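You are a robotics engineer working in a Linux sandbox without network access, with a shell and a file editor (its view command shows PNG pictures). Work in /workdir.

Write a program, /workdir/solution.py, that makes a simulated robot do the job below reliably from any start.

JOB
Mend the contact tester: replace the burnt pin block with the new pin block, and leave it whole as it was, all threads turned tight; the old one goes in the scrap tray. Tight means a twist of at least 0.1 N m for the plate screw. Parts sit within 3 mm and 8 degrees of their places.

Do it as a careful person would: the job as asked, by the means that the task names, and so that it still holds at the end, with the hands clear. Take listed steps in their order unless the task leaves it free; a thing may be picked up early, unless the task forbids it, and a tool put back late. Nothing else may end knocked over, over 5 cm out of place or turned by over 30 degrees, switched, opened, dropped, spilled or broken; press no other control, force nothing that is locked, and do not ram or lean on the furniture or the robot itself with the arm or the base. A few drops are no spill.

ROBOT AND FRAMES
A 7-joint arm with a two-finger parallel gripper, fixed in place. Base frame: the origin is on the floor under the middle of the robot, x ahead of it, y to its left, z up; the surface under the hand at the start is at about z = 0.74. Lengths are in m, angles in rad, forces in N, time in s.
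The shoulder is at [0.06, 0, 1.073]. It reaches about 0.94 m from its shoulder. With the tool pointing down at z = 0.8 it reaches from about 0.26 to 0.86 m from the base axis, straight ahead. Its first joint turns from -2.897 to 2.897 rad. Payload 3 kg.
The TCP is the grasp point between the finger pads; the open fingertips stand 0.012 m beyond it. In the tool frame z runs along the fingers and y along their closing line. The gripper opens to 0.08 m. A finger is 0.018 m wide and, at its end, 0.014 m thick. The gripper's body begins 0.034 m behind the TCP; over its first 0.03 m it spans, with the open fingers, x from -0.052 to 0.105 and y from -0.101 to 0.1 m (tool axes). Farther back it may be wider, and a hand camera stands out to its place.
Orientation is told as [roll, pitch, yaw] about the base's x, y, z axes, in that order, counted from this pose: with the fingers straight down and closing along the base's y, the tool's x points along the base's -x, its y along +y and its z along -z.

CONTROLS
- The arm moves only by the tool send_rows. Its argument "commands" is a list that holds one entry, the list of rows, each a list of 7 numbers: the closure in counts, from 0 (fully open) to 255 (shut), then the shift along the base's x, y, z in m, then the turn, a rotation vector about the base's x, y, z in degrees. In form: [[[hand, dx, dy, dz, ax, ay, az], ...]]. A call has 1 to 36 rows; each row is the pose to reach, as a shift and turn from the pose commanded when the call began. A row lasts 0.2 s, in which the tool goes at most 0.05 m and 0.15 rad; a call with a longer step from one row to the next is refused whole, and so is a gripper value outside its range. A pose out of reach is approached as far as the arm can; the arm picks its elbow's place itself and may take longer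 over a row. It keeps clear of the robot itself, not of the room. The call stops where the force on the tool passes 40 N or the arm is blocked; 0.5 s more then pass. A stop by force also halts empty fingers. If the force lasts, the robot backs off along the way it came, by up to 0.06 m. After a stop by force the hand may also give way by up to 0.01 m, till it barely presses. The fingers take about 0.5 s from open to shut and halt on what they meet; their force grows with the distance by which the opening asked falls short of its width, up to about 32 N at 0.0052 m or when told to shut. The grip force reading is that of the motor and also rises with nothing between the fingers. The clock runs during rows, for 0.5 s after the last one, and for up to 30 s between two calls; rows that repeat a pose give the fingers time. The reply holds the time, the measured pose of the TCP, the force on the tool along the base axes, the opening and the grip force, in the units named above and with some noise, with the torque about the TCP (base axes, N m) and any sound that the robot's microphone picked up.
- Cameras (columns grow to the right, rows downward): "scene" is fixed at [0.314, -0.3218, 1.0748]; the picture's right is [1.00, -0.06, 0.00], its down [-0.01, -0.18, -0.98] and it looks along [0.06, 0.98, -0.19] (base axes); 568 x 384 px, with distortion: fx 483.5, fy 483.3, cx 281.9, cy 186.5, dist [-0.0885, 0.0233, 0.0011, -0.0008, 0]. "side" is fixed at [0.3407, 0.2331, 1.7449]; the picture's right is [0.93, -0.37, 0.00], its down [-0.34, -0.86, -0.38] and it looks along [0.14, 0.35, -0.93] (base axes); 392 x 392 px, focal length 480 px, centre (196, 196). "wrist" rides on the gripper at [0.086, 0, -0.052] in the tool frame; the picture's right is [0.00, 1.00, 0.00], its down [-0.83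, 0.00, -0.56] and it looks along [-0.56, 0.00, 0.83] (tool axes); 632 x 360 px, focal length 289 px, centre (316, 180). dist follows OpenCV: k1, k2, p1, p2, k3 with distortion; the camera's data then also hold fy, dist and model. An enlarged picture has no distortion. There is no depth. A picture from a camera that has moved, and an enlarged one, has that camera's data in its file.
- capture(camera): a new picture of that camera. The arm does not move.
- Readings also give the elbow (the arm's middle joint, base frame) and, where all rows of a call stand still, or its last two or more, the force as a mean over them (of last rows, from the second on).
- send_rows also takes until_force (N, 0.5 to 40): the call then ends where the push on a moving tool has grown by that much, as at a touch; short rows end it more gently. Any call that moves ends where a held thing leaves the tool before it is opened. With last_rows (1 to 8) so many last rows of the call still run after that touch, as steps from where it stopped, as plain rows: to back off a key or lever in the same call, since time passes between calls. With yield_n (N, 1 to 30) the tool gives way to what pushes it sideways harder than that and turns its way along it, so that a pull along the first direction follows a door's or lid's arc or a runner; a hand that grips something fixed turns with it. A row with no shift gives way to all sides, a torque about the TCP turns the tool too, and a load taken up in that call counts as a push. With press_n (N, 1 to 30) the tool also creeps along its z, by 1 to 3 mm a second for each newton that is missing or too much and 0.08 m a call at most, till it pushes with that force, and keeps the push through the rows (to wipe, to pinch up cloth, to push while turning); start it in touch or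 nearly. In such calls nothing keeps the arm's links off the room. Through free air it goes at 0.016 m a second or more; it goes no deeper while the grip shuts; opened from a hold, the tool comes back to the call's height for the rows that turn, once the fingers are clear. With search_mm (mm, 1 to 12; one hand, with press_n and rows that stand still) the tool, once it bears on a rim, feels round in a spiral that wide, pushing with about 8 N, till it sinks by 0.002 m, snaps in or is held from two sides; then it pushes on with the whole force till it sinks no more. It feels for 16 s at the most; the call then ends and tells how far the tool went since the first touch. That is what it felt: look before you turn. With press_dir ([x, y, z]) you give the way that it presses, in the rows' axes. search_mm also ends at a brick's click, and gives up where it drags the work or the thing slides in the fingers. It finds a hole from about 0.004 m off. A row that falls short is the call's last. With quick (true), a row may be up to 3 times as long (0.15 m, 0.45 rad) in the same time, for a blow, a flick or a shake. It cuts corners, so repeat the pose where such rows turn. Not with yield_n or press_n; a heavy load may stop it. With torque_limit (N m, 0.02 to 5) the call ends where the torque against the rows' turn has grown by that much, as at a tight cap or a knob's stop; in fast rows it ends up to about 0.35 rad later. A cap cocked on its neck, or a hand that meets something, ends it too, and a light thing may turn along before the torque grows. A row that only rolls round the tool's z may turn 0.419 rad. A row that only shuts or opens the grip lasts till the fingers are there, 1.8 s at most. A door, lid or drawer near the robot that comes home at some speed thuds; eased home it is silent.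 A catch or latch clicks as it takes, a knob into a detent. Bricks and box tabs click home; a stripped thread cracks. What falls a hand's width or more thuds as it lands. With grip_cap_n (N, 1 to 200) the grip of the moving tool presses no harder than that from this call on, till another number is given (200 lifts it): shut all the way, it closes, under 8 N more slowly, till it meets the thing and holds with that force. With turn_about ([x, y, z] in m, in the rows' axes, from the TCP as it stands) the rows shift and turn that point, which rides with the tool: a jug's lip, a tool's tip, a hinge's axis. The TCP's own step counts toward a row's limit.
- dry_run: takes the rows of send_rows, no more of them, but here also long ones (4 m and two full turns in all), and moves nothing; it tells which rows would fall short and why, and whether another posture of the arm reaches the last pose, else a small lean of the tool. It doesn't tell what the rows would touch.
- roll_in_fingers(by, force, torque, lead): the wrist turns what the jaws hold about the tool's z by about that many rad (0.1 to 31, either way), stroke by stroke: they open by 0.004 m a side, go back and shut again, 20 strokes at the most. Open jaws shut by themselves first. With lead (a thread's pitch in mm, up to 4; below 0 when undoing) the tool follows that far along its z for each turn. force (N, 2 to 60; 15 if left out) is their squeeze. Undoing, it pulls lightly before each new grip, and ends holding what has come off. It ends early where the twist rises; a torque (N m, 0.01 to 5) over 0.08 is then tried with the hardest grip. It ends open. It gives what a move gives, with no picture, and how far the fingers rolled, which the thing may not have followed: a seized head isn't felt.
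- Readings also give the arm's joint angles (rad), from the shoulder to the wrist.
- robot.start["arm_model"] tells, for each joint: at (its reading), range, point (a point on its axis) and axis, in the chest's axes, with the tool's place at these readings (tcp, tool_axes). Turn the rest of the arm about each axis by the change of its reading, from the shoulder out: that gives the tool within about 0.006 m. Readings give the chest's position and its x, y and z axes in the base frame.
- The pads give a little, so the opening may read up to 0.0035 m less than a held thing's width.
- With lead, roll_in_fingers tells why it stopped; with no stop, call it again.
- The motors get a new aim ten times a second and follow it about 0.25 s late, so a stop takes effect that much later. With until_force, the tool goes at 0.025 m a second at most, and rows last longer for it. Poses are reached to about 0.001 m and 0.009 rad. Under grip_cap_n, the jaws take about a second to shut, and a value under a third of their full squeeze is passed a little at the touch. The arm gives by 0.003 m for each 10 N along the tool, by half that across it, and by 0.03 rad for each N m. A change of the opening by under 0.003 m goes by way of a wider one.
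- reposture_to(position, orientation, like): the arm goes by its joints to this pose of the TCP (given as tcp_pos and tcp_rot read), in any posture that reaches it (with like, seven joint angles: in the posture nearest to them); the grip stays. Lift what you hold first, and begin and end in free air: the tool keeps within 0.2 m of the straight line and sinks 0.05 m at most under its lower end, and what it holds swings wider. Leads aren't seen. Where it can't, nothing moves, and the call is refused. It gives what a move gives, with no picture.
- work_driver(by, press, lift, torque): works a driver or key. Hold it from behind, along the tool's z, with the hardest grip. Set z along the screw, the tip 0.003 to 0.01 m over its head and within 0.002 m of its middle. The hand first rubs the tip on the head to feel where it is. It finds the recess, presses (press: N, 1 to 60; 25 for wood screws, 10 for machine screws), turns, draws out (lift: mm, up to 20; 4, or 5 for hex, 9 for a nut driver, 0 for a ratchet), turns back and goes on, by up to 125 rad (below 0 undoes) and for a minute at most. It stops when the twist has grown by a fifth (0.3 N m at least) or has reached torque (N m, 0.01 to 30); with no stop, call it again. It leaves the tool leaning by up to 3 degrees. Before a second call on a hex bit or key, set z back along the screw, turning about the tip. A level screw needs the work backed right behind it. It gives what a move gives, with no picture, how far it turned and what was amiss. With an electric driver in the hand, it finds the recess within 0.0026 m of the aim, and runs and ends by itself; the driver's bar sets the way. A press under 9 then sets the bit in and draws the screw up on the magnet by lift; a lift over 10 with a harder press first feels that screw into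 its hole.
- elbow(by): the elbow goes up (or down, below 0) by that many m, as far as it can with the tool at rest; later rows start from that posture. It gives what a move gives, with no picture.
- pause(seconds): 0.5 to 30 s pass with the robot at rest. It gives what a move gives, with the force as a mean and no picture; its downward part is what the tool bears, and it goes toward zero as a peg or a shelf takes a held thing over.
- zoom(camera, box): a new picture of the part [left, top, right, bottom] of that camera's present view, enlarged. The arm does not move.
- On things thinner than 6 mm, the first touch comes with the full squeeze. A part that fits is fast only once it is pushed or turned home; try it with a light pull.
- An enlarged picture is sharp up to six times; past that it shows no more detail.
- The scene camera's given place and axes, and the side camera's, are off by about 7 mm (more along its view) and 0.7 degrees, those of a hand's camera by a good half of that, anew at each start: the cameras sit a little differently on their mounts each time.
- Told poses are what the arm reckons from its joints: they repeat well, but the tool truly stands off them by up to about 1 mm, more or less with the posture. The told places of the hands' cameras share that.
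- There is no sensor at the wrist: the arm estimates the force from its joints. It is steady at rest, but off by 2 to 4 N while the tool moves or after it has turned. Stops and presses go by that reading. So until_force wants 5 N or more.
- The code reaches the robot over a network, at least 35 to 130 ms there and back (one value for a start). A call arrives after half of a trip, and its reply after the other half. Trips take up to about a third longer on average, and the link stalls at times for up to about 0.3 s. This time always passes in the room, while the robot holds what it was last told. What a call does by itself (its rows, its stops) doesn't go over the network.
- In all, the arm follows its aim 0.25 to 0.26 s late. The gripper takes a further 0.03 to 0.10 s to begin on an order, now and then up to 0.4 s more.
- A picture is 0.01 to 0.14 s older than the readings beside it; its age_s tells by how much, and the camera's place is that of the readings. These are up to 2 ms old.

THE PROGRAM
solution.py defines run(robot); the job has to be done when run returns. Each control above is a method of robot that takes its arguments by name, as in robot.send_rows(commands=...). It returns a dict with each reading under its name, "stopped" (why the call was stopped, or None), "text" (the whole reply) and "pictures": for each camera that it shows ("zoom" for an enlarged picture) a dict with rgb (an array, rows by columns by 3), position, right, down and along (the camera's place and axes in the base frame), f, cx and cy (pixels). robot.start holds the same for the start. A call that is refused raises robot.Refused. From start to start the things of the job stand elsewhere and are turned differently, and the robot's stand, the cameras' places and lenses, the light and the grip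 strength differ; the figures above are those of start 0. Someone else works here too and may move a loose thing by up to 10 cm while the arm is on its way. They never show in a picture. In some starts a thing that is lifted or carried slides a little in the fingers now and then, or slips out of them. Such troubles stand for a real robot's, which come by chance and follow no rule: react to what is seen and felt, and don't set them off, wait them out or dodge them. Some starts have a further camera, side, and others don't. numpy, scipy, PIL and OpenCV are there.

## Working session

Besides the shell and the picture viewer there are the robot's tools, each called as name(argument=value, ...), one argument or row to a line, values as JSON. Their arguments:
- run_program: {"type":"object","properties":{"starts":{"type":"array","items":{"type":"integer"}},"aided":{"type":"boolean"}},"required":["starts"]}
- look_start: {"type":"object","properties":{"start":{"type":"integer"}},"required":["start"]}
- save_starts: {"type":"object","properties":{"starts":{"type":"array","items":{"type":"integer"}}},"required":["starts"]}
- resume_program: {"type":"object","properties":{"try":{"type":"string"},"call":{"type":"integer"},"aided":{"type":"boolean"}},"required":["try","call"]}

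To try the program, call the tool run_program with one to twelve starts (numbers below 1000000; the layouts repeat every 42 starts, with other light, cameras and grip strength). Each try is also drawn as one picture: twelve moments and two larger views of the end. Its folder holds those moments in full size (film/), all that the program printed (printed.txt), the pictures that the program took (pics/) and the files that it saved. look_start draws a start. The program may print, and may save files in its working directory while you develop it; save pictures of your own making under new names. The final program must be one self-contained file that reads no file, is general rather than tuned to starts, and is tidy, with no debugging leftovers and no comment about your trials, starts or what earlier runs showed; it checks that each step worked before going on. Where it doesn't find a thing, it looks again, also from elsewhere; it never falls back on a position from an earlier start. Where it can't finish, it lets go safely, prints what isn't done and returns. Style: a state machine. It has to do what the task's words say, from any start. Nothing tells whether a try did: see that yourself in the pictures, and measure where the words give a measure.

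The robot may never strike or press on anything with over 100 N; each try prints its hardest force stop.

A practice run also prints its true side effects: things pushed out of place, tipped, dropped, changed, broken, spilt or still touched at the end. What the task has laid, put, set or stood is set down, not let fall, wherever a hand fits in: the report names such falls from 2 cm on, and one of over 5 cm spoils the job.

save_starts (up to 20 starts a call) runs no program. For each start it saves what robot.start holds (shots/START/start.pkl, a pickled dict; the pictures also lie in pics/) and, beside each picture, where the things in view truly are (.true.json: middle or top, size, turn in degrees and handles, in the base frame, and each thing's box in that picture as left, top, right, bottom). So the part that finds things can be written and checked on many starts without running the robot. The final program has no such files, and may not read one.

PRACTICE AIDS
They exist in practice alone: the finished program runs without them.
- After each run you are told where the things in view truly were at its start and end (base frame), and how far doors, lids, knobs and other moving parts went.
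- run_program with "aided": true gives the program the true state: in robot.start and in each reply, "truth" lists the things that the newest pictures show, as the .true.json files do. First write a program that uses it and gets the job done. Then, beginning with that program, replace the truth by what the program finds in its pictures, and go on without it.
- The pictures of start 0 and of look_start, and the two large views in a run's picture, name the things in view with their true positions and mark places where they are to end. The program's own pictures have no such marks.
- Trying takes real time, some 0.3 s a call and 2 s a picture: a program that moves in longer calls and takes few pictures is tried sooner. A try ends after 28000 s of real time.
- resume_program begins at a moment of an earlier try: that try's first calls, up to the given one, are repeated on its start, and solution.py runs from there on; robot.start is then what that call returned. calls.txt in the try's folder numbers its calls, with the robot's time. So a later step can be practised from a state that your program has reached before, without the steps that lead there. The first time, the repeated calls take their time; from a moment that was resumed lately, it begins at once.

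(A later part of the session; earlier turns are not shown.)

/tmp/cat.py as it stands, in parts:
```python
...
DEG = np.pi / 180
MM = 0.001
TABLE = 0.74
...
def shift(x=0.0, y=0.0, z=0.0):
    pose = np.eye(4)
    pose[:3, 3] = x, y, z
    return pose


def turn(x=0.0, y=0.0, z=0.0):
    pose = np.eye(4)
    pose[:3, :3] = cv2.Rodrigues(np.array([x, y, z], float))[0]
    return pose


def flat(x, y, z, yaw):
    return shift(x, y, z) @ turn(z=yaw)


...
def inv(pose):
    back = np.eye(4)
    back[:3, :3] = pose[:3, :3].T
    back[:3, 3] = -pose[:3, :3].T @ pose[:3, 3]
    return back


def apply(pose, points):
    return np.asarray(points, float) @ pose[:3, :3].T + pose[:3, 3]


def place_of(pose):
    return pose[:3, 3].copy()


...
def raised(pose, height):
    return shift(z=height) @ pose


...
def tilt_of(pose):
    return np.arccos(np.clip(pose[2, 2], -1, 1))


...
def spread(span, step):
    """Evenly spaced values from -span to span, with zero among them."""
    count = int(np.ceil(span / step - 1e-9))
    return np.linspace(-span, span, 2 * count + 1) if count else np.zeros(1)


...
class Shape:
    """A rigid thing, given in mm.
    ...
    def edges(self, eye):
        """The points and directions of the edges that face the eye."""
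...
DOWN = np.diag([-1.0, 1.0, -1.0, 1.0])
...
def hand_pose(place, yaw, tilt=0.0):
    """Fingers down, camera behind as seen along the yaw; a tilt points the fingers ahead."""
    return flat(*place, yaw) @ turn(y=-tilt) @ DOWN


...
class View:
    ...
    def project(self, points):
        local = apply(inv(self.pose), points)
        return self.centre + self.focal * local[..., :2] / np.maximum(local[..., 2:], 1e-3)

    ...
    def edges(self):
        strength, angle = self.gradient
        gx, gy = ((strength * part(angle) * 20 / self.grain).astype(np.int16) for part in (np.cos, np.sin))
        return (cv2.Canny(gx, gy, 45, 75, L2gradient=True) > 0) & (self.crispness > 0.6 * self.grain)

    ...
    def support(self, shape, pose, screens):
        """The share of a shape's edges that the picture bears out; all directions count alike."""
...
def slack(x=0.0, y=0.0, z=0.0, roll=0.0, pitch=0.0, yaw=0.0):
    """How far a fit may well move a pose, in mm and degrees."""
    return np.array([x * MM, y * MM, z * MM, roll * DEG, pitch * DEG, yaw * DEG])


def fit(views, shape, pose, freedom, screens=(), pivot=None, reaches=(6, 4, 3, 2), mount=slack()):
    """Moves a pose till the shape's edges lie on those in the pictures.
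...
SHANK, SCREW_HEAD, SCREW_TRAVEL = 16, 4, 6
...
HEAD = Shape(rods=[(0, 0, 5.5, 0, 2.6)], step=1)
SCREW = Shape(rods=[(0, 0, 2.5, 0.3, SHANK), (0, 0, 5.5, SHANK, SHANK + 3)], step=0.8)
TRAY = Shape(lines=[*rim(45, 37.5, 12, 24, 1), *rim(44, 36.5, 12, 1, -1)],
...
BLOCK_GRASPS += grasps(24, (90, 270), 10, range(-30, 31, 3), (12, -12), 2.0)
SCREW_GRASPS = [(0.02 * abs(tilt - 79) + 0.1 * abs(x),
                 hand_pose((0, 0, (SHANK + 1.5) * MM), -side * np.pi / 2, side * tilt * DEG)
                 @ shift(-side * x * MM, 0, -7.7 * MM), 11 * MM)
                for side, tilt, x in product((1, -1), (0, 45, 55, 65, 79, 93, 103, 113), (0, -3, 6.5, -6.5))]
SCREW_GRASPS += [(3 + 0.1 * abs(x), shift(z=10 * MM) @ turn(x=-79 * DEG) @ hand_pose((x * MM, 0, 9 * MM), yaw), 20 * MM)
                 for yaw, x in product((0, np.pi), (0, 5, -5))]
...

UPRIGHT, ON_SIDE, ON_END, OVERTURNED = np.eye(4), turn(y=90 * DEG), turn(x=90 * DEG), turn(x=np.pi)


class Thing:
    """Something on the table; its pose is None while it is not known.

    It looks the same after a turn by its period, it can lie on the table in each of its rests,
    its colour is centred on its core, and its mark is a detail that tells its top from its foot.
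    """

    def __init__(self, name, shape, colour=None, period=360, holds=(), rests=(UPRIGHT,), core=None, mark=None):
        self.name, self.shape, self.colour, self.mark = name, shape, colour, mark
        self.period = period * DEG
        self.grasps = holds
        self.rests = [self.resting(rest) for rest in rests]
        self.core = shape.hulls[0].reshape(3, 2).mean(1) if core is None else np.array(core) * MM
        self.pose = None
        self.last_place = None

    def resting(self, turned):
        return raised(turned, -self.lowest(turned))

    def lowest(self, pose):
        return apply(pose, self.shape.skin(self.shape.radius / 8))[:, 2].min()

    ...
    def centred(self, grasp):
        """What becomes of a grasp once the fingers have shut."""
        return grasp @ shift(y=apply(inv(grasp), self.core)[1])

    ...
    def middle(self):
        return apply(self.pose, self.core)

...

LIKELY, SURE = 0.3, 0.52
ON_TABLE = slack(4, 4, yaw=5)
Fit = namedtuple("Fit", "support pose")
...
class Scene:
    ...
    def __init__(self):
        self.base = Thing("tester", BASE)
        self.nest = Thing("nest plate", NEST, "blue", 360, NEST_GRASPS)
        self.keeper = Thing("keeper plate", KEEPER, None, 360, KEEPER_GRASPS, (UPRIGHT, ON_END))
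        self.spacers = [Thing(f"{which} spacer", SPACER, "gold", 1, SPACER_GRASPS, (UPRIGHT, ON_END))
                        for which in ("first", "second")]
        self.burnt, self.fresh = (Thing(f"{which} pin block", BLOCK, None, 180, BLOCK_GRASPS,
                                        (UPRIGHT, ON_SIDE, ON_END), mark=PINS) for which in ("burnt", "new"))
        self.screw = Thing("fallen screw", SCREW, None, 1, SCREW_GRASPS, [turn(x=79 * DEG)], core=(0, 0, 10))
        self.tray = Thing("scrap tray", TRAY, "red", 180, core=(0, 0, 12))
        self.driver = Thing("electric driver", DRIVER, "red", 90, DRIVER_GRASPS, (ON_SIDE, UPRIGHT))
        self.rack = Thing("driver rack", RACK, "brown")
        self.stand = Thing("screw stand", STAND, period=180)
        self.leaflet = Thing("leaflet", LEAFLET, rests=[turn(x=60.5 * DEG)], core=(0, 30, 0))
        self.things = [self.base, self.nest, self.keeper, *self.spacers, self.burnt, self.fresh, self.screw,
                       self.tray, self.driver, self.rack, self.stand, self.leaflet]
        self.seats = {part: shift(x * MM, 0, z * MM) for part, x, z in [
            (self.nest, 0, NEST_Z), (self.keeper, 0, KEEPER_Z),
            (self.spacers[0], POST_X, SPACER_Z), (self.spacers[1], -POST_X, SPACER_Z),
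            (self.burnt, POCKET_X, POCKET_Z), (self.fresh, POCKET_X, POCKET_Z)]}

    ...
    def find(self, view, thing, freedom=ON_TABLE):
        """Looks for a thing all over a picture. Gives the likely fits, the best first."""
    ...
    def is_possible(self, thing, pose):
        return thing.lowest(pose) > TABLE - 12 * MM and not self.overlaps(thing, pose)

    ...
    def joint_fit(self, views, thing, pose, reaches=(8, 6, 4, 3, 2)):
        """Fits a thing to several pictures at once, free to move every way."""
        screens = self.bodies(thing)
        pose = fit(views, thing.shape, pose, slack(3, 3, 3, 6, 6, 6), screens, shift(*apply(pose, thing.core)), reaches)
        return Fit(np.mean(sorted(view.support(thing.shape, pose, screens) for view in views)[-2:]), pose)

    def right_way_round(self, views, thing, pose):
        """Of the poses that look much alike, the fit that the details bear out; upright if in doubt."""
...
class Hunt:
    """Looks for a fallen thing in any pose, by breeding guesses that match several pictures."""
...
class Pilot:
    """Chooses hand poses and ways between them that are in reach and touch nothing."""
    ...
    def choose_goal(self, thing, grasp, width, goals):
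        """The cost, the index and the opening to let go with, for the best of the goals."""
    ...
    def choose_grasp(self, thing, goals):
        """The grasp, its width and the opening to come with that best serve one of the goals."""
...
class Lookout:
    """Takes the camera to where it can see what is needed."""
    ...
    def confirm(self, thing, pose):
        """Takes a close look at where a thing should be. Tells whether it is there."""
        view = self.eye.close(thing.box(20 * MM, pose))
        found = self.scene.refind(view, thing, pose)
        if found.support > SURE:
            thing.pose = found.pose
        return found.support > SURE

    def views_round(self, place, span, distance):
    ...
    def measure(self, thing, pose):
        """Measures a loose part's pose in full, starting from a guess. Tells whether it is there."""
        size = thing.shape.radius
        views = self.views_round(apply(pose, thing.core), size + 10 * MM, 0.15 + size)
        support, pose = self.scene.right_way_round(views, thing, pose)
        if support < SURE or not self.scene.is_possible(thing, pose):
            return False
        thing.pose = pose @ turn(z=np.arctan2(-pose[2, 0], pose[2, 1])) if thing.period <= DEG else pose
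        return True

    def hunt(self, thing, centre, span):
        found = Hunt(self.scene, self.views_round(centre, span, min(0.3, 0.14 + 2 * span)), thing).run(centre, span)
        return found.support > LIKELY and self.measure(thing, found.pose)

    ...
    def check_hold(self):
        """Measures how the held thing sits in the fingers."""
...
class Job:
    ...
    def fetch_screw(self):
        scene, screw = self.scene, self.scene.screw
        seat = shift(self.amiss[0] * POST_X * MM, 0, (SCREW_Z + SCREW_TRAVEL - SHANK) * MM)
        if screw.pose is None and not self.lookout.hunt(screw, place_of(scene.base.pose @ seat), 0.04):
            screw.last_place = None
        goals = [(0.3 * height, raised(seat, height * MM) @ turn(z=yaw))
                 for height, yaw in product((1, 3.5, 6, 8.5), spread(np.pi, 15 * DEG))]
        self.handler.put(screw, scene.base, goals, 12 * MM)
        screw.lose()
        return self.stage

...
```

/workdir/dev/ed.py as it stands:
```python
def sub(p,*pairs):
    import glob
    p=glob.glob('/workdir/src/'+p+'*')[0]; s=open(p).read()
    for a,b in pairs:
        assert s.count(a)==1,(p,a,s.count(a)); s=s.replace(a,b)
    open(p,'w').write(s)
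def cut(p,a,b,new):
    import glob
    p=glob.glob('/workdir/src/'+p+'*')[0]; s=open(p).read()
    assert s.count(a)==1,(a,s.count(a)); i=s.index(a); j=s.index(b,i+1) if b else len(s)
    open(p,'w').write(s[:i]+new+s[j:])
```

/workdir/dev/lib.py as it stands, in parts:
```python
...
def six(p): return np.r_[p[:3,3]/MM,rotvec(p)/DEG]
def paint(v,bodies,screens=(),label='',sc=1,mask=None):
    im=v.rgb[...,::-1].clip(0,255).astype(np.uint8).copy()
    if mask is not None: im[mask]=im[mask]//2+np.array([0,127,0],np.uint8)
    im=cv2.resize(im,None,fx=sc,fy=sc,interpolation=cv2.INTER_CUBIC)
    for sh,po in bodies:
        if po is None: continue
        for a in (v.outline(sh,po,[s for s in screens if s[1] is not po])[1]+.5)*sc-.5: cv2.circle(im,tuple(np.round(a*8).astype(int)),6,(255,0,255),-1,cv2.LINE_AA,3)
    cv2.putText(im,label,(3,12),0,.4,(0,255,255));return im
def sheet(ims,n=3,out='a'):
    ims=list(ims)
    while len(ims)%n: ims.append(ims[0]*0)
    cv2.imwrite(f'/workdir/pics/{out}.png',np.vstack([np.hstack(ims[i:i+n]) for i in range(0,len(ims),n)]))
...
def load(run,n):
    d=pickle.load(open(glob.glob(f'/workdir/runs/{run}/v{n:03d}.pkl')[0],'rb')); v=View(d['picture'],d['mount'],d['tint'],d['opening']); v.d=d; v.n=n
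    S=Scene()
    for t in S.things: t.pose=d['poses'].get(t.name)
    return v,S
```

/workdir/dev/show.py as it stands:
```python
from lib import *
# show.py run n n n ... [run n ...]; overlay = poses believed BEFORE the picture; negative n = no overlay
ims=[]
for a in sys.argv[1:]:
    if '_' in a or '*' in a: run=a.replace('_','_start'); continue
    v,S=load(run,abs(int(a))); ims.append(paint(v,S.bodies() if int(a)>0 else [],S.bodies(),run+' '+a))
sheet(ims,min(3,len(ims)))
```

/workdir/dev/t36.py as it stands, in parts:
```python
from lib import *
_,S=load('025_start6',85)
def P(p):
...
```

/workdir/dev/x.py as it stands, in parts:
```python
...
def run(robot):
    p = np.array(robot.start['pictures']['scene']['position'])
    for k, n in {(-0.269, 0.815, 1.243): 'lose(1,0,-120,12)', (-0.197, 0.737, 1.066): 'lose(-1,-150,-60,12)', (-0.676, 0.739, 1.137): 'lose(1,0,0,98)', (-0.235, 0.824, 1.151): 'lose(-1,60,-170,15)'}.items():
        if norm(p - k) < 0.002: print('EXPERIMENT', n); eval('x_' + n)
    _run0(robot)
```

run_program(
  starts=[8,5,17,21],
  aided=true,
)

```text
start 8: the program ran to its end; ended at 569 s after 273 calls; force stops 0; side effects: none; picture: runs/028_start8/film.png
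truly, at the start (base frame, m): new pin block middle [0.421, 0.548, 0.758], turned -162.0 degrees; keeper plate middle [0.514, 0.578, 0.8], turned -45.0 degrees; brass spacer middle [0.463, 0.629, 0.811], turned -45.0 degrees; nest plate middle [0.514, 0.578, 0.831], turned -45.0 degrees; plate screw middle [0.463, 0.629, 0.822], turned -45.0 degrees; plate screw middle [0.565, 0.527, 0.822], turned -45.0 degrees; burnt pin block middle [0.531, 0.561, 0.798], turned -45.0 degrees; scrap tray top [0.613, 0.394, 0.744], turned -49.0 degrees; electric cross screwdriver middle [0.706, 0.483, 0.899], turned -45.0 degrees
truly, at the end (base frame, m): new pin block middle [0.421, 0.548, 0.758], turned -162.0 degrees; keeper plate middle [0.514, 0.578, 0.8], turned -45.0 degrees; brass spacer middle [0.463, 0.629, 0.811], turned -45.0 degrees; nest plate middle [0.514, 0.578, 0.831], turned -45.0 degrees; plate screw middle [0.463, 0.628, 0.828], turned 22.0 degrees; plate screw middle [0.435, 0.499, 0.744], turned -50.0 degrees; burnt pin block middle [0.531, 0.561, 0.798], turned -45.0 degrees; scrap tray top [0.613, 0.394, 0.744], turned -49.0 degrees; electric cross screwdriver middle [0.709, 0.484, 0.899], turned 68.0 degrees; way bar (green end pushed in: it drives in; red: o middle [0.713, 0.482, 0.848], slid to 0.005 (shut -0.005, open 0.005); cross screwdriver middle [0.768, 0.423, 0.841], turned -45.0 degrees; electric cross screwdriver shaft middle [0.707, 0.484, 0.795], turned to 9128.7 degrees (shut 0.0, open 360.0); scrap tray middle [0.613, 0.394, 0.752], turned -49.0 degrees; leaflet middle [0.645, 0.873, 0.873], turned -43.0 degrees
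truly, parts that move: way bar (green end pushed in: it drives in; red: o slides from -5 (shut) to 5 (open) mm: 5 at the start, -5 to 5 on the way, 5 at the end; electric cross screwdriver shaft turns from 0 (shut) to 360 (open) degrees: 0 at the start, 0 to 9128.7 on the way, 9128.7 at the end
EXPERIMENT lose(1,0,-120,12)
Trying to put a fallen screw back into the nest plate: there is no way to take hold of the fallen screw as it lies.
Trying to push a part out into the open: there is no way to get at the fallen screw.
Trying to push a part out into the open: there is no way to get at the fallen screw.
Trying to push a part out into the open: there is no way to get at the fallen screw.
Trying to push a part out into the open: there is no way to get at the fallen screw.
Trying to push a part out into the open: there is no way to get at the fallen screw.
Not done: see that the screws stand in their threads; tighten the plate screws; put the driver back as it stood; inspect the work.
sim 569 real 1762 cpu 1470 pics 75

start 5: the program ran to its end; ended at 326 s after 157 calls; force stops 0; side effects: none; picture: runs/028_start5/film.png
truly, at the start (base frame, m): new pin block middle [0.675, 0.515, 0.758], turned 125.0 degrees; keeper plate middle [0.549, 0.472, 0.8], turned -45.0 degrees; brass spacer middle [0.499, 0.523, 0.811], turned -45.0 degrees; nest plate middle [0.549, 0.472, 0.831], turned -45.0 degrees; plate screw middle [0.499, 0.523, 0.822], turned -45.0 degrees; burnt pin block middle [0.566, 0.455, 0.798], turned -45.0 degrees; scrap tray top [0.648, 0.288, 0.744], turned -49.0 degrees; screw stand middle [0.433, 0.631, 0.749], turned -45.0 degrees
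truly, at the end (base frame, m): new pin block middle [0.675, 0.515, 0.758], turned 125.0 degrees; keeper plate middle [0.549, 0.472, 0.8], turned -45.0 degrees; brass spacer middle [0.499, 0.523, 0.811], turned -45.0 degrees; nest plate middle [0.55, 0.472, 0.831], turned -45.0 degrees; plate screw middle [0.498, 0.522, 0.828], turned -15.0 degrees; plate screw middle [0.6, 0.42, 0.828], turned 116.0 degrees; burnt pin block middle [0.566, 0.455, 0.798], turned -45.0 degrees; scrap tray top [0.648, 0.288, 0.744], turned -49.0 degrees; screw stand middle [0.433, 0.631, 0.749], turned -45.0 degrees; electric cross screwdriver middle [0.743, 0.38, 0.899], turned 136.0 degrees; way bar (green end pushed in: it drives in; red: o middle [0.746, 0.383, 0.848], slid to 0.005 (shut -0.005, open 0.005); electric cross screwdriver shaft middle [0.742, 0.378, 0.795], turned to 7906.3 degrees (shut 0.0, open 360.0); leaflet middle [0.768, 0.687, 0.873], turned -41.0 degrees; scrap tray middle [0.648, 0.288, 0.752], turned -49.0 degrees; cross screwdriver middle [0.803, 0.317, 0.841], turned -45.0 degrees
truly, parts that move: way bar (green end pushed in: it drives in; red: o slides from -5 (shut) to 5 (open) mm: 5 at the start, -5 to 5 on the way, 5 at the end; electric cross screwdriver shaft turns from 0 (shut) to 360 (open) degrees: 0 at the start, 0 to 7906.3 on the way, 7906.3 at the end
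EXPERIMENT lose(-1,-150,-60,12)
Trying to take off the nest plate, the spacers and the keeper plate: the fingers met something on their way to the fallen screw.
Trying to take off the nest plate, the spacers and the keeper plate: the fingers met something on their way to the fallen screw.
Trying to take off the nest plate, the spacers and the keeper plate: the fingers met something on their way to the fallen screw.
Trying to take off the nest plate, the spacers and the keeper plate: the fingers met something on their way to the fallen screw.
Trying to take off the nest plate, the spacers and the keeper plate: the fingers met something on their way to the fallen screw.
Trying to take off the nest plate, the spacers and the keeper plate: the fingers met something on their way to the fallen screw.
Not done: take off the nest plate, the spacers and the keeper plate; put the burnt pin block in the scrap tray; fit the new pin block, the keeper plate, the spacers and the nest plate; see that the screws stand in their threads; tighten the plate screws; put the driver back as it stood; inspect the work.
sim 326 real 202 cpu 19 pics 33

start 17: the program ran to its end; ended at 686 s after 312 calls; force stops 0; side effects: none; picture: runs/028_start17/film.png
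truly, at the start (base frame, m): new pin block middle [0.374, 0.468, 0.758], turned -58.0 degrees; keeper plate middle [0.443, 0.578, 0.8], turned -45.0 degrees; brass spacer middle [0.392, 0.629, 0.811], turned -45.0 degrees; nest plate middle [0.443, 0.578, 0.831], turned -45.0 degrees; burnt pin block middle [0.46, 0.561, 0.798], turned -45.0 degrees; scrap tray top [0.542, 0.394, 0.744], turned -49.0 degrees
truly, at the end (base frame, m): new pin block middle [0.374, 0.468, 0.758], turned -58.0 degrees; keeper plate middle [0.443, 0.578, 0.8], turned -45.0 degrees; brass spacer middle [0.392, 0.629, 0.811], turned -45.0 degrees; nest plate middle [0.443, 0.578, 0.831], turned -45.0 degrees; plate screw middle [0.392, 0.629, 0.828], turned 120.0 degrees; plate screw middle [0.452, 0.586, 0.832], turned 168.0 degrees; burnt pin block middle [0.46, 0.561, 0.798], turned -45.0 degrees; scrap tray top [0.542, 0.394, 0.744], turned -49.0 degrees; electric cross screwdriver middle [0.638, 0.486, 0.899], turned 136.0 degrees; way bar (green end pushed in: it drives in; red: o middle [0.64, 0.489, 0.848], slid to 0.005 (shut -0.005, open 0.005); screw stand middle [0.327, 0.737, 0.749], turned -45.0 degrees; cross screwdriver middle [0.697, 0.423, 0.841], turned -45.0 degrees; leaflet middle [0.728, 0.752, 0.873], turned -46.0 degrees; scrap tray middle [0.542, 0.394, 0.752], turned -49.0 degrees
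truly, parts that move: way bar (green end pushed in: it drives in; red: o slides from -5 (shut) to 5 (open) mm: 5 at the start, -5 to 5 on the way, 5 at the end; electric cross screwdriver shaft turns from 0 (shut) to 360 (open) degrees: 0 at the start, 0 to 8053.5 on the way, 8053.5 at the end
EXPERIMENT lose(1,0,0,98)
Trying to take off the nest plate, the spacers and the keeper plate: there is no clear way for the hand.
Trying to take off the nest plate, the spacers and the keeper plate: the fallen screw is no longer in the fingers.
Trying to put a fallen screw back into the nest plate: the fallen screw is not to be seen.
Trying to put a fallen screw back into the nest plate: the fallen screw is not to be seen.
Trying to put a fallen screw back into the nest plate: the fallen screw is not to be seen.
Trying to put a fallen screw back into the nest plate: the fallen screw is not to be seen.
Trying to put a fallen screw back into the nest plate: the fallen screw is not to be seen.
Trying to put a fallen screw back into the nest plate: the fallen screw is not to be seen.
Not done: see that the screws stand in their threads; tighten the plate screws; put the driver back as it stood; inspect the work.
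sim 683 real 577 cpu 225 pics 138

start 21: the program ran to its end; ended at 281 s after 144 calls; force stops 0; side effects: none; picture: runs/028_start21/film.png
truly, at the start (base frame, m): new pin block middle [0.443, 0.587, 0.758], turned 155.0 degrees; keeper plate middle [0.514, 0.649, 0.8], turned -45.0 degrees; brass spacer middle [0.463, 0.7, 0.811], turned -45.0 degrees; nest plate middle [0.514, 0.649, 0.831], turned -45.0 degrees; plate screw middle [0.463, 0.7, 0.822], turned -45.0 degrees; plate screw middle [0.565, 0.598, 0.822], turned -45.0 degrees; burnt pin block middle [0.53, 0.632, 0.798], turned -45.0 degrees; scrap tray top [0.613, 0.465, 0.744], turned -49.0 degrees
truly, at the end (base frame, m): new pin block middle [0.443, 0.587, 0.758], turned 155.0 degrees; keeper plate middle [0.514, 0.649, 0.8], turned -45.0 degrees; brass spacer middle [0.463, 0.7, 0.811], turned -45.0 degrees; nest plate middle [0.514, 0.649, 0.831], turned -45.0 degrees; plate screw middle [0.463, 0.699, 0.828], turned 3.0 degrees; plate screw middle [0.565, 0.597, 0.828], turned 99.0 degrees; burnt pin block middle [0.53, 0.632, 0.798], turned -45.0 degrees; scrap tray top [0.613, 0.465, 0.744], turned -49.0 degrees; electric cross screwdriver middle [0.711, 0.555, 0.899], turned 136.0 degrees; way bar (green end pushed in: it drives in; red: o middle [0.712, 0.559, 0.848], slid to 0.005 (shut -0.005, open 0.005); cross screwdriver middle [0.768, 0.494, 0.841], turned -45.0 degrees; electric cross screwdriver shaft middle [0.707, 0.555, 0.795], turned to 8207.9 degrees (shut 0.0, open 360.0); scrap tray middle [0.613, 0.465, 0.752], turned -49.0 degrees; leaflet middle [0.733, 0.816, 0.873], turned -48.0 degrees; screw stand middle [0.397, 0.808,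 0.749], turned -45.0 degrees
truly, parts that move: way bar (green end pushed in: it drives in; red: o slides from -5 (shut) to 5 (open) mm: 5 at the start, -5 to 5 on the way, 5 at the end; electric cross screwdriver shaft turns from 0 (shut) to 360 (open) degrees: 0 at the start, 0 to 8207.9 on the way, 8207.9 at the end
EXPERIMENT lose(-1,60,-170,15)
Trying to take off the nest plate, the spacers and the keeper plate: there is no clear way for the hand.
Trying to take off the nest plate, the spacers and the keeper plate: there is no clear way for the hand.
Trying to take off the nest plate, the spacers and the keeper plate: there is no clear way for the hand.
Trying to take off the nest plate, the spacers and the keeper plate: there is no clear way for the hand.
Trying to take off the nest plate, the spacers and the keeper plate: there is no clear way for the hand.
Trying to take off the nest plate, the spacers and the keeper plate: there is no clear way for the hand.
Not done: take off the nest plate, the spacers and the keeper plate; put the burnt pin block in the scrap tray; fit the new pin block, the keeper plate, the spacers and the nest plate; see that the screws stand in their threads; tighten the plate screws; put the driver back as it stood; inspect the work.
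sim 281 real 168 cpu 26 pics 34
```

```bash
cd /workdir; ./L 028_8 | sed -n '/STATE TAKE_APART/,$p' | head -32 | cut -c1-130; echo; ./L 028_17 | sed -n '/STATE TAKE_APART/,$p' | head -16 | cut -c1-130; grep -n "TRUE" runs/028_start17/log.txt | tail -1; echo; sed -n '/STATE TAKE_APART/,$p' runs/028_start5/log.txt | head -12 | cut -c1-170 | sed -E 's/ +/ /g'
```

```text
 360.7 SET_TO_DRIVE => STATE TAKE_APART cpu10.1
 374.7 FIT 41 fallen screw 0.61 [ 71.9 -1.3 128.9] y179.8 l[0.6 0.1]
 374.7 HOLD fallen screw [ 0.6 0.2 -0.4] [-0.1 -0.8 0. ] origin [ 0.3 0.2 -0.4]
 374.7 TRUE hold [ 71.9 -1.4 138.9] t1 [ 71.8 -0.6 138.2] t0 y-58.0 [-72.4 -0.4 88.2] t0 y22.0
 391.2 FIT 42 screw head 0.08 [69.6 -4.7 94. ] y0.0 l[0. 0.]
 393.3 FIT 43 screw head 0.16 [81. -0.7 94. ] y0.0 l[0. 0.]
 393.3 SCREW_HEAD False
 393.3 TRUE head [-72.4 -0.4 88.2] t0 y22.0
 395.8 FIT 44 screw head 0.80 [-71.7 -0.6 94. ] y0.0 l[0. 0.]
 395.8 SCREW_HEAD [ 0.3 -0.6 6. ]
 395.8 TRUE head [-72.4 -0.4 88.2] t0 y22.0
 395.8 CHECK_SCREWS => STATE FETCH_SCREW
 405.8 RUN ('HUNT 0.15', '[29. 3.9 87.9] y-157.4 l[-56.2 1.3]') cpu7.6
 405.8 FIT 48 fallen screw 0.37 [ 1.4 -120.6 2.6] y164.4 l[-76.1 21.3]
 405.8 FIT 48 fallen screw 0.33 [112.3 29.7 2.6] y5.8 l[78.6 7.9]
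 405.8 FIT 48 fallen screw 0.11 [-46.5 204.2 2.6] y98.8 l[-12. 78.1]
 405.8 FIT 48 fallen screw 0.14 [ 3.8 214.1 2.6] y-79.9 l[ 13.8 -77.8]
 405.8 FIT 48 fallen screw 0.14 [-43.3 63.7 2.6] y108.3 l[-24.8 75. ]
 405.8 FIT 49 fallen screw 0.73 [ 0.2 -120.9 2.6] y178.4 l[-79. 2.1]
 428.8 RIGHT_WAY_ROUND ('0.46', '[ -0.4 -121. 1.6] y179.1 l[-79.1 1.1]')
 428.8 FIT 53 fallen screw 0.00 None
 433.8 FIT 54 fallen screw 0.42 [ -0.2 -121.5 2.6] y172.9 l[-78.4 9.8]
 433.8 FIT 54 fallen screw 0.49 [-36.9 -97.6 2.6] y156.1 l[-72.2 32. ]
 433.8 FIT 54 fallen screw 0.14 [-255.4 201.1 2.6] y73.1 l[23. 75.6]
 433.8 FIT 54 fallen screw 0.12 [-300.6 206.9 2.6] y89.9 l[ 0.1 79. ]
 433.8 FIT 54 fallen screw 0.38 [171.1 -52.2 2.6] y-179.7 l[-79. -0.4]
 433.8 FIT 55 fallen screw 0.37 [ 0.8 -121.3 2.6] y177.2 l[-78.9 3.9]
 438.8 FIT 56 fallen screw 0.47 [ -0.6 -121.7 2.6] y179.4 l[-79. 0.8]
 438.8 FIT 56 fallen screw 0.31 [119. 70.8 2.6] y72.4 l[23.9 75.3]
 438.8 FIT 56 fallen screw 0.18 [362.7 47.4 2.6] y-52.4 l[ 48.3 -62.6]
 438.8 FIT 56 fallen screw 0.02 [ -60.4 -108.8 2.6] y156.7 l[-72.5 31.3]
 438.8 FIT 56 fallen screw 0.19 [153.4 -39.3 2.6] y74.9 l[20.5 76.3]

 217.8 SET_TO_DRIVE => STATE TAKE_APART cpu1.4
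 231.6 FIT 31 fallen screw 0.62 [ 72. -6.9 135.4] y180.0 l[ 4.9 -0.2]
 231.6 HOLD fallen screw [ 8.9 0.1 -7.1] [ 0. -4.9 0. ] origin [ 6.7 0.1 -7.2]
 231.6 TRUE hold [ 72. -7.7 145.4] t5 [ 71.9 -0.1 137. ] t0 y-152.0
 231.6 SETBACK there is no clear way for the hand
 235.4 SETBACK the fallen screw is no longer in the fingers
 246.2 FIT 32 fallen screw 0.56 [ 72.3 -2.4 131. ] y180.0 l[1.7 0.1]
 246.2 HOLD fallen screw [ 2.9 -0.1 -3.2] [ 0. -1.7 -0. ] origin [ 2.1 -0.1 -3.2]
 246.2 TRUE hold [ 72.4 -2.7 141. ] t2 [ 71.9 1.3 137. ] t0 y-162.0
 260.6 FIT 33 screw head 0.20 [80. -0.1 94. ] y0.0 l[0. 0.]
 264.1 FIT 34 screw head 0.07 [80.4 2.3 94. ] y0.0 l[0. 0.]
 264.1 SCREW_HEAD False
 264.1 TRUE head [-0.2 12.5 91. ] t79 y168.0
 266.3 FIT 35 screw head 0.71 [-71.9 0.1 94. ] y0.0 l[0. 0.]
 266.3 SCREW_HEAD [0.1 0.1 6. ]
 266.3 TRUE head [-0.2 12.5 91. ] t79 y168.0 [-73. 0.5 87. ] t0 y120.0
352: 266.3 TRUE head [-0.2 12.5 91. ] t79 y168.0 [-73.    0.5  87. ] t0 y120.0

 249.5 SET_TO_DRIVE => STATE TAKE_APART cpu2.6
 249.5 > [-72. -0. 163.2] y90.0 l[0. 0.] 9 gap25
 252.8 [-72.5 0.3 162.8] y90.0 l[-0.1 0.1] F [-0.8 -0.9 1.1] T-0.12 o24.8 
 252.8 > [-72. -0. 103.2] y90.0 l[0. 0.] 25 {'until_force': 10} gap25
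 258.2 [-72.8 0.8 109.6] y89.9 l[-0. -0.2] F [-0.7 1.9 1.4] T0.06 o24.8 stopped in row 24: the force on the tool changed by as much as was asked; the commanded 
 258.2 > [-72. -0. 103.2] y90.0 l[0. 0.] 6 {'until_force': 10} gap25
 260.1 [-72.6 0.4 109.6] y89.9 l[ 0.1 -0.2] F [-0.4 -1.3 0.2] T0.06 o24.8 stopped in row 6: the force on the tool changed by as much as was asked; the commanded p
 260.1 SETBACK the fingers met something on their way to the fallen screw
 260.1 > [-72.6 0.4 169.6] y89.9 l[ 0.1 -0.2] 14 {'until_force': 12} gap25
 263.4 [-72.5 0.8 169.2] y89.9 l[ 0.1 -0.2] F [ 1. -0.1 0.7] T-0.07 o24.8 
 263.4 > [-72. -0. 163.2] y90.0 l[0. 0.] 3 gap25
 264.6 [-72. 0.5 162.9] y90.0 l[-0.1 0.4] F [ 1.2 -0.5 0.5] T0.02 o24.8 
```

```bash
cd /workdir/dev; cat > t37.py <<'E'
from lib import *
ims=[]
def crop(im,c,w=110,h=110,sc=2):
    c=np.clip(np.rint(c*sc).astype(int),[w*sc//1,h*sc//1],np.array(im.shape[1::-1])-[w*sc,h*sc]); return im[c[1]-h*sc:c[1]+h*sc,c[0]-w*sc:c[0]+w*sc]
vs=[load('028_start8',n)[0] for n in (50,51,52)]; S=load('028_start8',50)[1]
f=S.right_way_round(vs,S.screw,S.screw.pose); print(f.support,[v.support(SCREW,f.pose,()) for v in vs])
for b in ([],[(SCREW,f.pose)]):
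    for v in vs: ims.append(crop(paint(v,b,sc=2),v.project(apply(f.pose,S.screw.core)),75,70))
    for r,n in [('028_start8',41),('028_start17',31)]:
        v,T=load(r,n); ims.append(crop(paint(v,[(SCREW,T.screw.pose)] if b else [],sc=2),v.project(T.screw.middle()),75,70))
sheet(ims,5)
E
python t37.py
```

```text
0.46052017148306024 [np.float64(0.3014125883154491), np.float64(0.40988295497742094), np.float64(0.5111573879886995)]
```

View /workdir/pics/a.png

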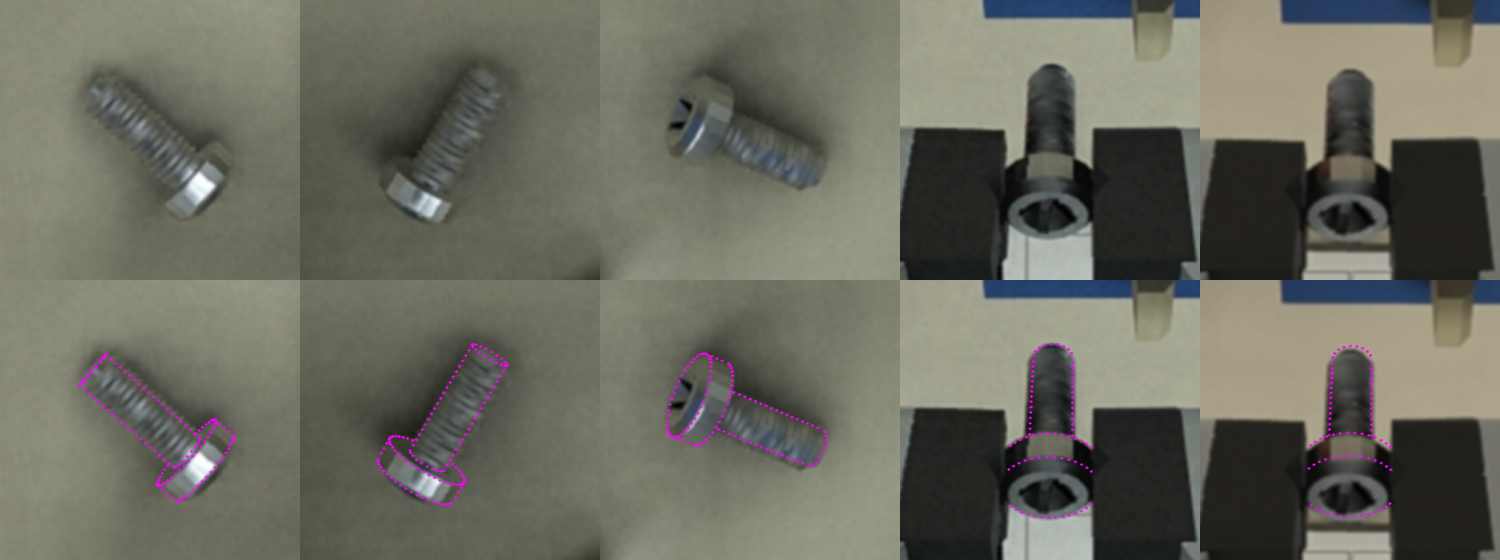

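```bash
cd /workdir/dev; grep -E "RIGHT_WAY|PIC|SETBACK" ../runs/028_start8/log.txt | tail -16 | cut -c1-100| head -12; cat > t38.py <<'E'
from lib import *
vs=[load('028_start8',n)[0] for n in (50,51,52)]; S=load('028_start8',50)[1]
ws=[load('028_start17',n)[0] for n in (36,37,38)]; T=load('028_start17',36)[1]
us=[load('025_start6',n)[0] for n in (82,83,84)]; U=load('025_start6',85)[1]
h=[load('028_start8',41),load('028_start17',31)]
pT=Hunt(T,ws,T.screw).run(apply(T.base.pose,(0,.012,.09)),.015); print(pT.support,six(inv(T.base.pose)@pT.pose))
pU=U.find(us[2],U.screw)[0].pose
for r,R,z0,top in [(2.5,5.5,.3,0),(2.8,5.5,1,0),(2.8,5.3,1,0),(2.8,5.3,1,1),(2.65,5.3,1,1),(2.95,5.3,1,1),(2.8,5.3,.5,1),(2.8,5.3,1.5,1),(2.8,5.15,1,1),(2.8,5.3,1,2)]:
    sh=Shape(rods=[(0,0,r,z0,16),(0,0,R,16,19)]+[(0,0,4.2,19,20)]*(top==2),rings=[(0,0,4.2,20,1)]*(top==1),step=.8); o=[]
    for sc,views,p in [(S,vs,S.screw.pose),(T,ws,pT.pose),(U,us,pU)]:
        sc.screw.shape=sh; o.append(sc.joint_fit(views,sc.screw,p).support)
    for v,sc in h: o.append(v.support(sh,fit([v],sh,sc.screw.pose,slack(1,.2,1,.2,1.5,.2),(),v.tool),()))
    print(r,R,z0,top,np.array(o))
E
python t38.py
```

```text
 465.5 PIC 67 f1446 bias [ 0.1 -0.5  0.1]
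 472.5 PIC 68 f289 bias [ 0.4 -0.6  0.1]
 472.5 PIC 69 f1446 bias [ 0.4 -0.5  0.1]
 479.1 PIC 70 f650 bias [ 0.4 -0.6 -0. ]
 482.6 PIC 71 f655 bias [ 0.4 -0.6 -0.1]
 486.4 PIC 72 f655 bias [ 0.4 -0.7  0.1]
 486.4 RIGHT_WAY_ROUND ('0.53', '[  -0.3 -121.1    1.2] y178.9 l[-79.2   1.4]') cpu0.3
 486.4 SETBACK there is no way to take hold of the fallen screw as it lies
 492.4 PIC 73 f289 bias [ 0.2 -0.8  0.1]
 495.2 PIC 74 f289 bias [-0.  -0.5  0.1]
 512.0 SETBACK there is no way to get at the fallen screw
 512.0 SETBACK there is no way to get at the fallen screwTraceback (most recent call last):
  File "/workdir/dev/t38.py", line 6, in <module>
    pT=Hunt(T,ws,T.screw).run(apply(T.base.pose,(0,.012,.09)),.015); print(pT.support,six(inv(T.base.pose)@pT.pose))
                                                                                          ~~~~~~~~~~~~~~~~^~~~~~~~
ValueError: matmul: Input operand 1 does not have enough dimensions (has 0, gufunc core with signature (n?,k),(k,m?)->(n?,m?) requires 1)
```

```bash
cd /workdir/dev; ../L 028_17 | sed -n '/STATE FETCH/,$p' | grep -E "RUN|RIGHT" | head -5; python show.py 028_17 -36 -37 38; sed -i 's/^pT=.*/pT=T.joint_fit(ws,T.screw,max([T.base.pose@shift(0,.0125,.0918)@turn(z=a*DEG)@turn(x=79*DEG)@shift(z=-.01) for a in range(0,360,10)],key=lambda p:T.joint_fit(ws,T.screw,p).support)); print(pT.support,six(inv(T.base.pose)@pT.pose),T.is_possible(T.screw,pT.pose),T.gaps(T.screw,pT.pose)\/MM)/' t38.py; python t38.py
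```

```text
 276.2 RUN ('HUNT 0.06', '[29.5 4.3 87.8] y-176.0 l[-58.1 1.5]') cpu7.7
 347.3 RIGHT_WAY_ROUND ('0.00', '[152.1 89.8 1.5] y-170.4 l[-78. -13.4]')
 362.4 RUN ('HUNT 0.10', '[28.9 4.4 89. ] y169.1 l[-65.6 3.5]') cpu7.8
 434.5 RUN ('HUNT 0.14', '[29.1 5.5 86.6] y-179.0 l[-63.2 0.2]') cpu6.7
 502.8 RUN ('HUNT 0.17', '[ 82.3 -29.6 44.9] y100.8 l[ 5.9 108.6]') cpu7.1
0.413223633488833 [ -0.14   2.21  90.08   3.13 111.89 138.85] True [ 2.17  3.83  5.5   2.12  3.79  5.46  2.17  3.83  5.5   5.53  6.17 10.61 11.24  8.6   9.23  2.28  2.92  0.38  1.02  5.53  6.17]
2.5 5.5 0.3 0 [0.46 0.42 0.35 0.58 0.52]
2.8 5.5 1 0 [0.53 0.44 0.35 0.82 0.74]
2.8 5.3 1 0 [0.53 0.47 0.34 0.75 0.7 ]
2.8 5.3 1 1 [0.49 0.46 0.37 0.78 0.73]
2.65 5.3 1 1 [0.44 0.45 0.37 0.74 0.66]
2.95 5.3 1 1 [0.47 0.45 0.38 0.78 0.72]
2.8 5.3 0.5 1 [0.49 0.42 0.36 0.78 0.73]
2.8 5.3 1.5 1 [0.5  0.41 0.37 0.73 0.69]
2.8 5.15 1 1 [0.48 0.44 0.37 0.77 0.68]
2.8 5.3 1 2 [0.48 0.49 0.36 0.68 0.66]
```

View /workdir/pics/a.png

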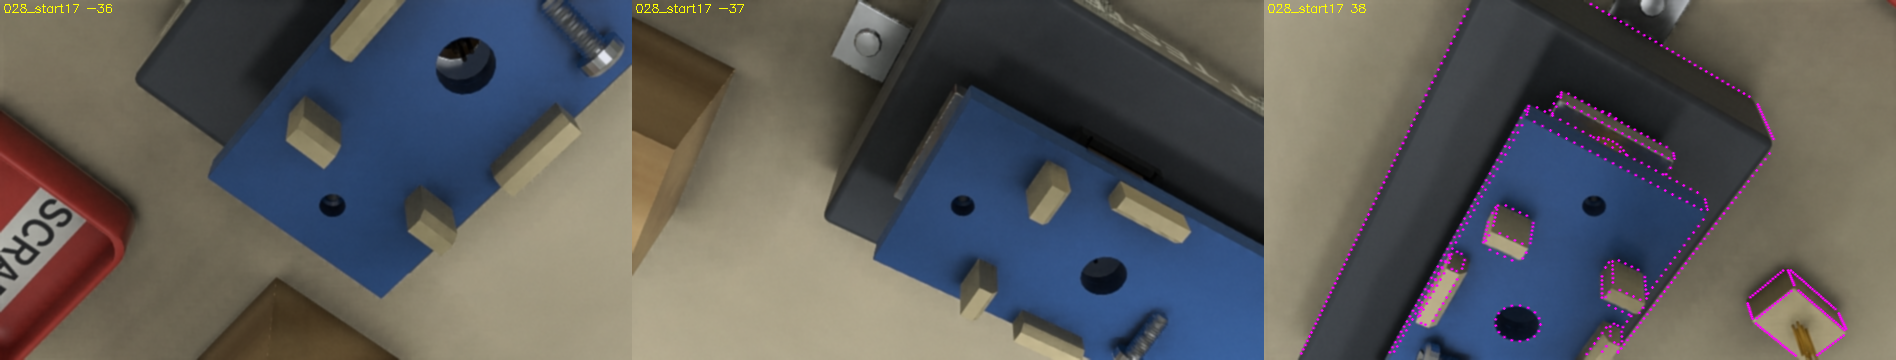

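```bash
cd /workdir/dev && python - <<'E'
from ed import *
sub('40',('(0, 0, 2.5, 0.3, SHANK)','(0, 0, 2.8, 1, SHANK)'),
('''SCREW_GRASPS = [(0.02 * abs(tilt - 79) + 0.1 * abs(x),
                 hand_pose((0, 0, (SHANK + 1.5) * MM), -side * np.pi / 2, side * tilt * DEG)
                 @ shift(-side * x * MM, 0, -7.7 * MM), 11 * MM)
                for side, tilt, x in product((1, -1), (0, 45, 55, 65, 79, 93, 103, 113), (0, -3, 6.5, -6.5))]
''','''SCREW_GRASPS = [(0.01 * abs(tilt - 55) + 0.1 * abs(x) + 0.3 * (back - 7.7),
                 hand_pose((0, 0, (SHANK + 1.5) * MM), -side * np.pi / 2, side * tilt * DEG)
                 @ shift(-side * x * MM, 0, -back * MM), 11 * MM)
                for side, tilt, x, back in product((1, -1), (0, 45, 55, 65, 79, 93, 103, 113),
                                                   (0, -3, 6.5, -6.5), (7.7, 9.2))]
'''),
('''    its colour is centred on its core, and its mark is a detail that tells its top from its foot.
    """

    def __init__(self, name, shape, colour=None, period=360, holds=(), rests=(UPRIGHT,), core=None, mark=None):
        self.name, self.shape, self.colour, self.mark = name, shape, colour, mark
''','''    its colour is centred on its core, and its mark is a detail that tells its top from its foot.
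    It counts as seen where a picture bears out the sure share of its edges.
    """

    def __init__(self, name, shape, colour=None, period=360, holds=(), rests=(UPRIGHT,),
                 core=None, mark=None, sure=SURE):
        self.name, self.shape, self.colour, self.mark, self.sure = name, shape, colour, mark, sure
'''),
('''UPRIGHT, ON_SIDE, ON_END, OVERTURNED = np.eye(4), turn(y=90 * DEG), turn(x=90 * DEG), turn(x=np.pi)
''','''UPRIGHT, ON_SIDE, ON_END = np.eye(4), turn(y=90 * DEG), turn(x=90 * DEG)
LIKELY, SURE = 0.3, 0.52
'''))
sub('50',('LIKELY, SURE = 0.3, 0.52\n',''),
('[turn(x=79 * DEG)], core=(0, 0, 10))','[turn(x=79 * DEG)],\n                           core=(0, 0, 10), sure=LIKELY)'))
sub('65',('''        if found.support > SURE:
            thing.pose = found.pose
        return found.support > SURE
''','''        if found.support > thing.sure:
            thing.pose = found.pose
        return found.support > thing.sure
'''),
('''        if support < SURE or not self.scene.is_possible(thing, pose):
            return False
''','''        if support < thing.sure or not self.scene.is_possible(thing, pose):
            return False
        pose = raised(pose, max(0, TABLE - thing.lowest(pose)))
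'''))
sub('90',('''        if screw.pose is None and not self.lookout.hunt(screw, place_of(scene.base.pose @ seat), 0.04):
            screw.last_place = None
''','''        halves = [apply(scene.base.pose, place_of(seat) * (share, 1, 1)) for share in (0.7, -0.7)]
        if screw.pose is None and not any(self.lookout.hunt(screw, half, 0.055) for half in halves):
            screw.last_place = None
'''))
E
cat > t39.py <<'E'
from lib import *
class A: pass
for r,n in [('028_start8',41),('028_start17',31)]:
    v,S=load(r,n); arm=A(); arm.held=S.screw; arm.pose=v.tool; arm.hold=v.d['hold']; eye=A(); eye.close=lambda b:v
    Lookout(S,arm,eye,None).check_hold(); print(six(arm.hold)-six(v.d['hold']))
rng=np.random.default_rng(1)
for r in ('028_start8','028_start21','028_start5'):
    v,S=load(r,30); arm=A(); arm.held=None; P=Pilot(S,arm); o=[]; t=time.time()
    for k in range(16):
        u,w,z=(rng.uniform(-150,120),rng.uniform(-220,-75),0) if k<10 else (rng.uniform(-40,40),rng.uniform(-12,12),88)
        S.screw.pose=S.base.pose@flat(u*MM,w*MM,z*MM,rng.uniform(0,7))@shift(y=.01)@S.screw.rests[0]; side=(1,-1)[k%2]
        seat=shift(side*.072,0,.078)
        goals=[(0.3*h,S.base.pose@raised(seat,h*MM)@turn(z=y)) for h,y in product((1,3.5,6,8.5),spread(np.pi,15*DEG))]
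        try:
            g,wd,op=P.choose_grasp(S.screw,goals); i=P.choose_goal(S.screw,S.screw.centred(g),wd,goals)[1]
            o.append('(%d %d)%d/%d'%(u,w,tilt_of(g@DOWN)/DEG,i//25))
        except Awkward: o.append('(%d %d)--'%(u,w))
    print(r,*o,'%.0fs'%(time.time()-t))
E
python t39.py
```

```text
Still running in the background as job /tmp/bash_jobs.1000/001edb727506 (pid 8368).
```

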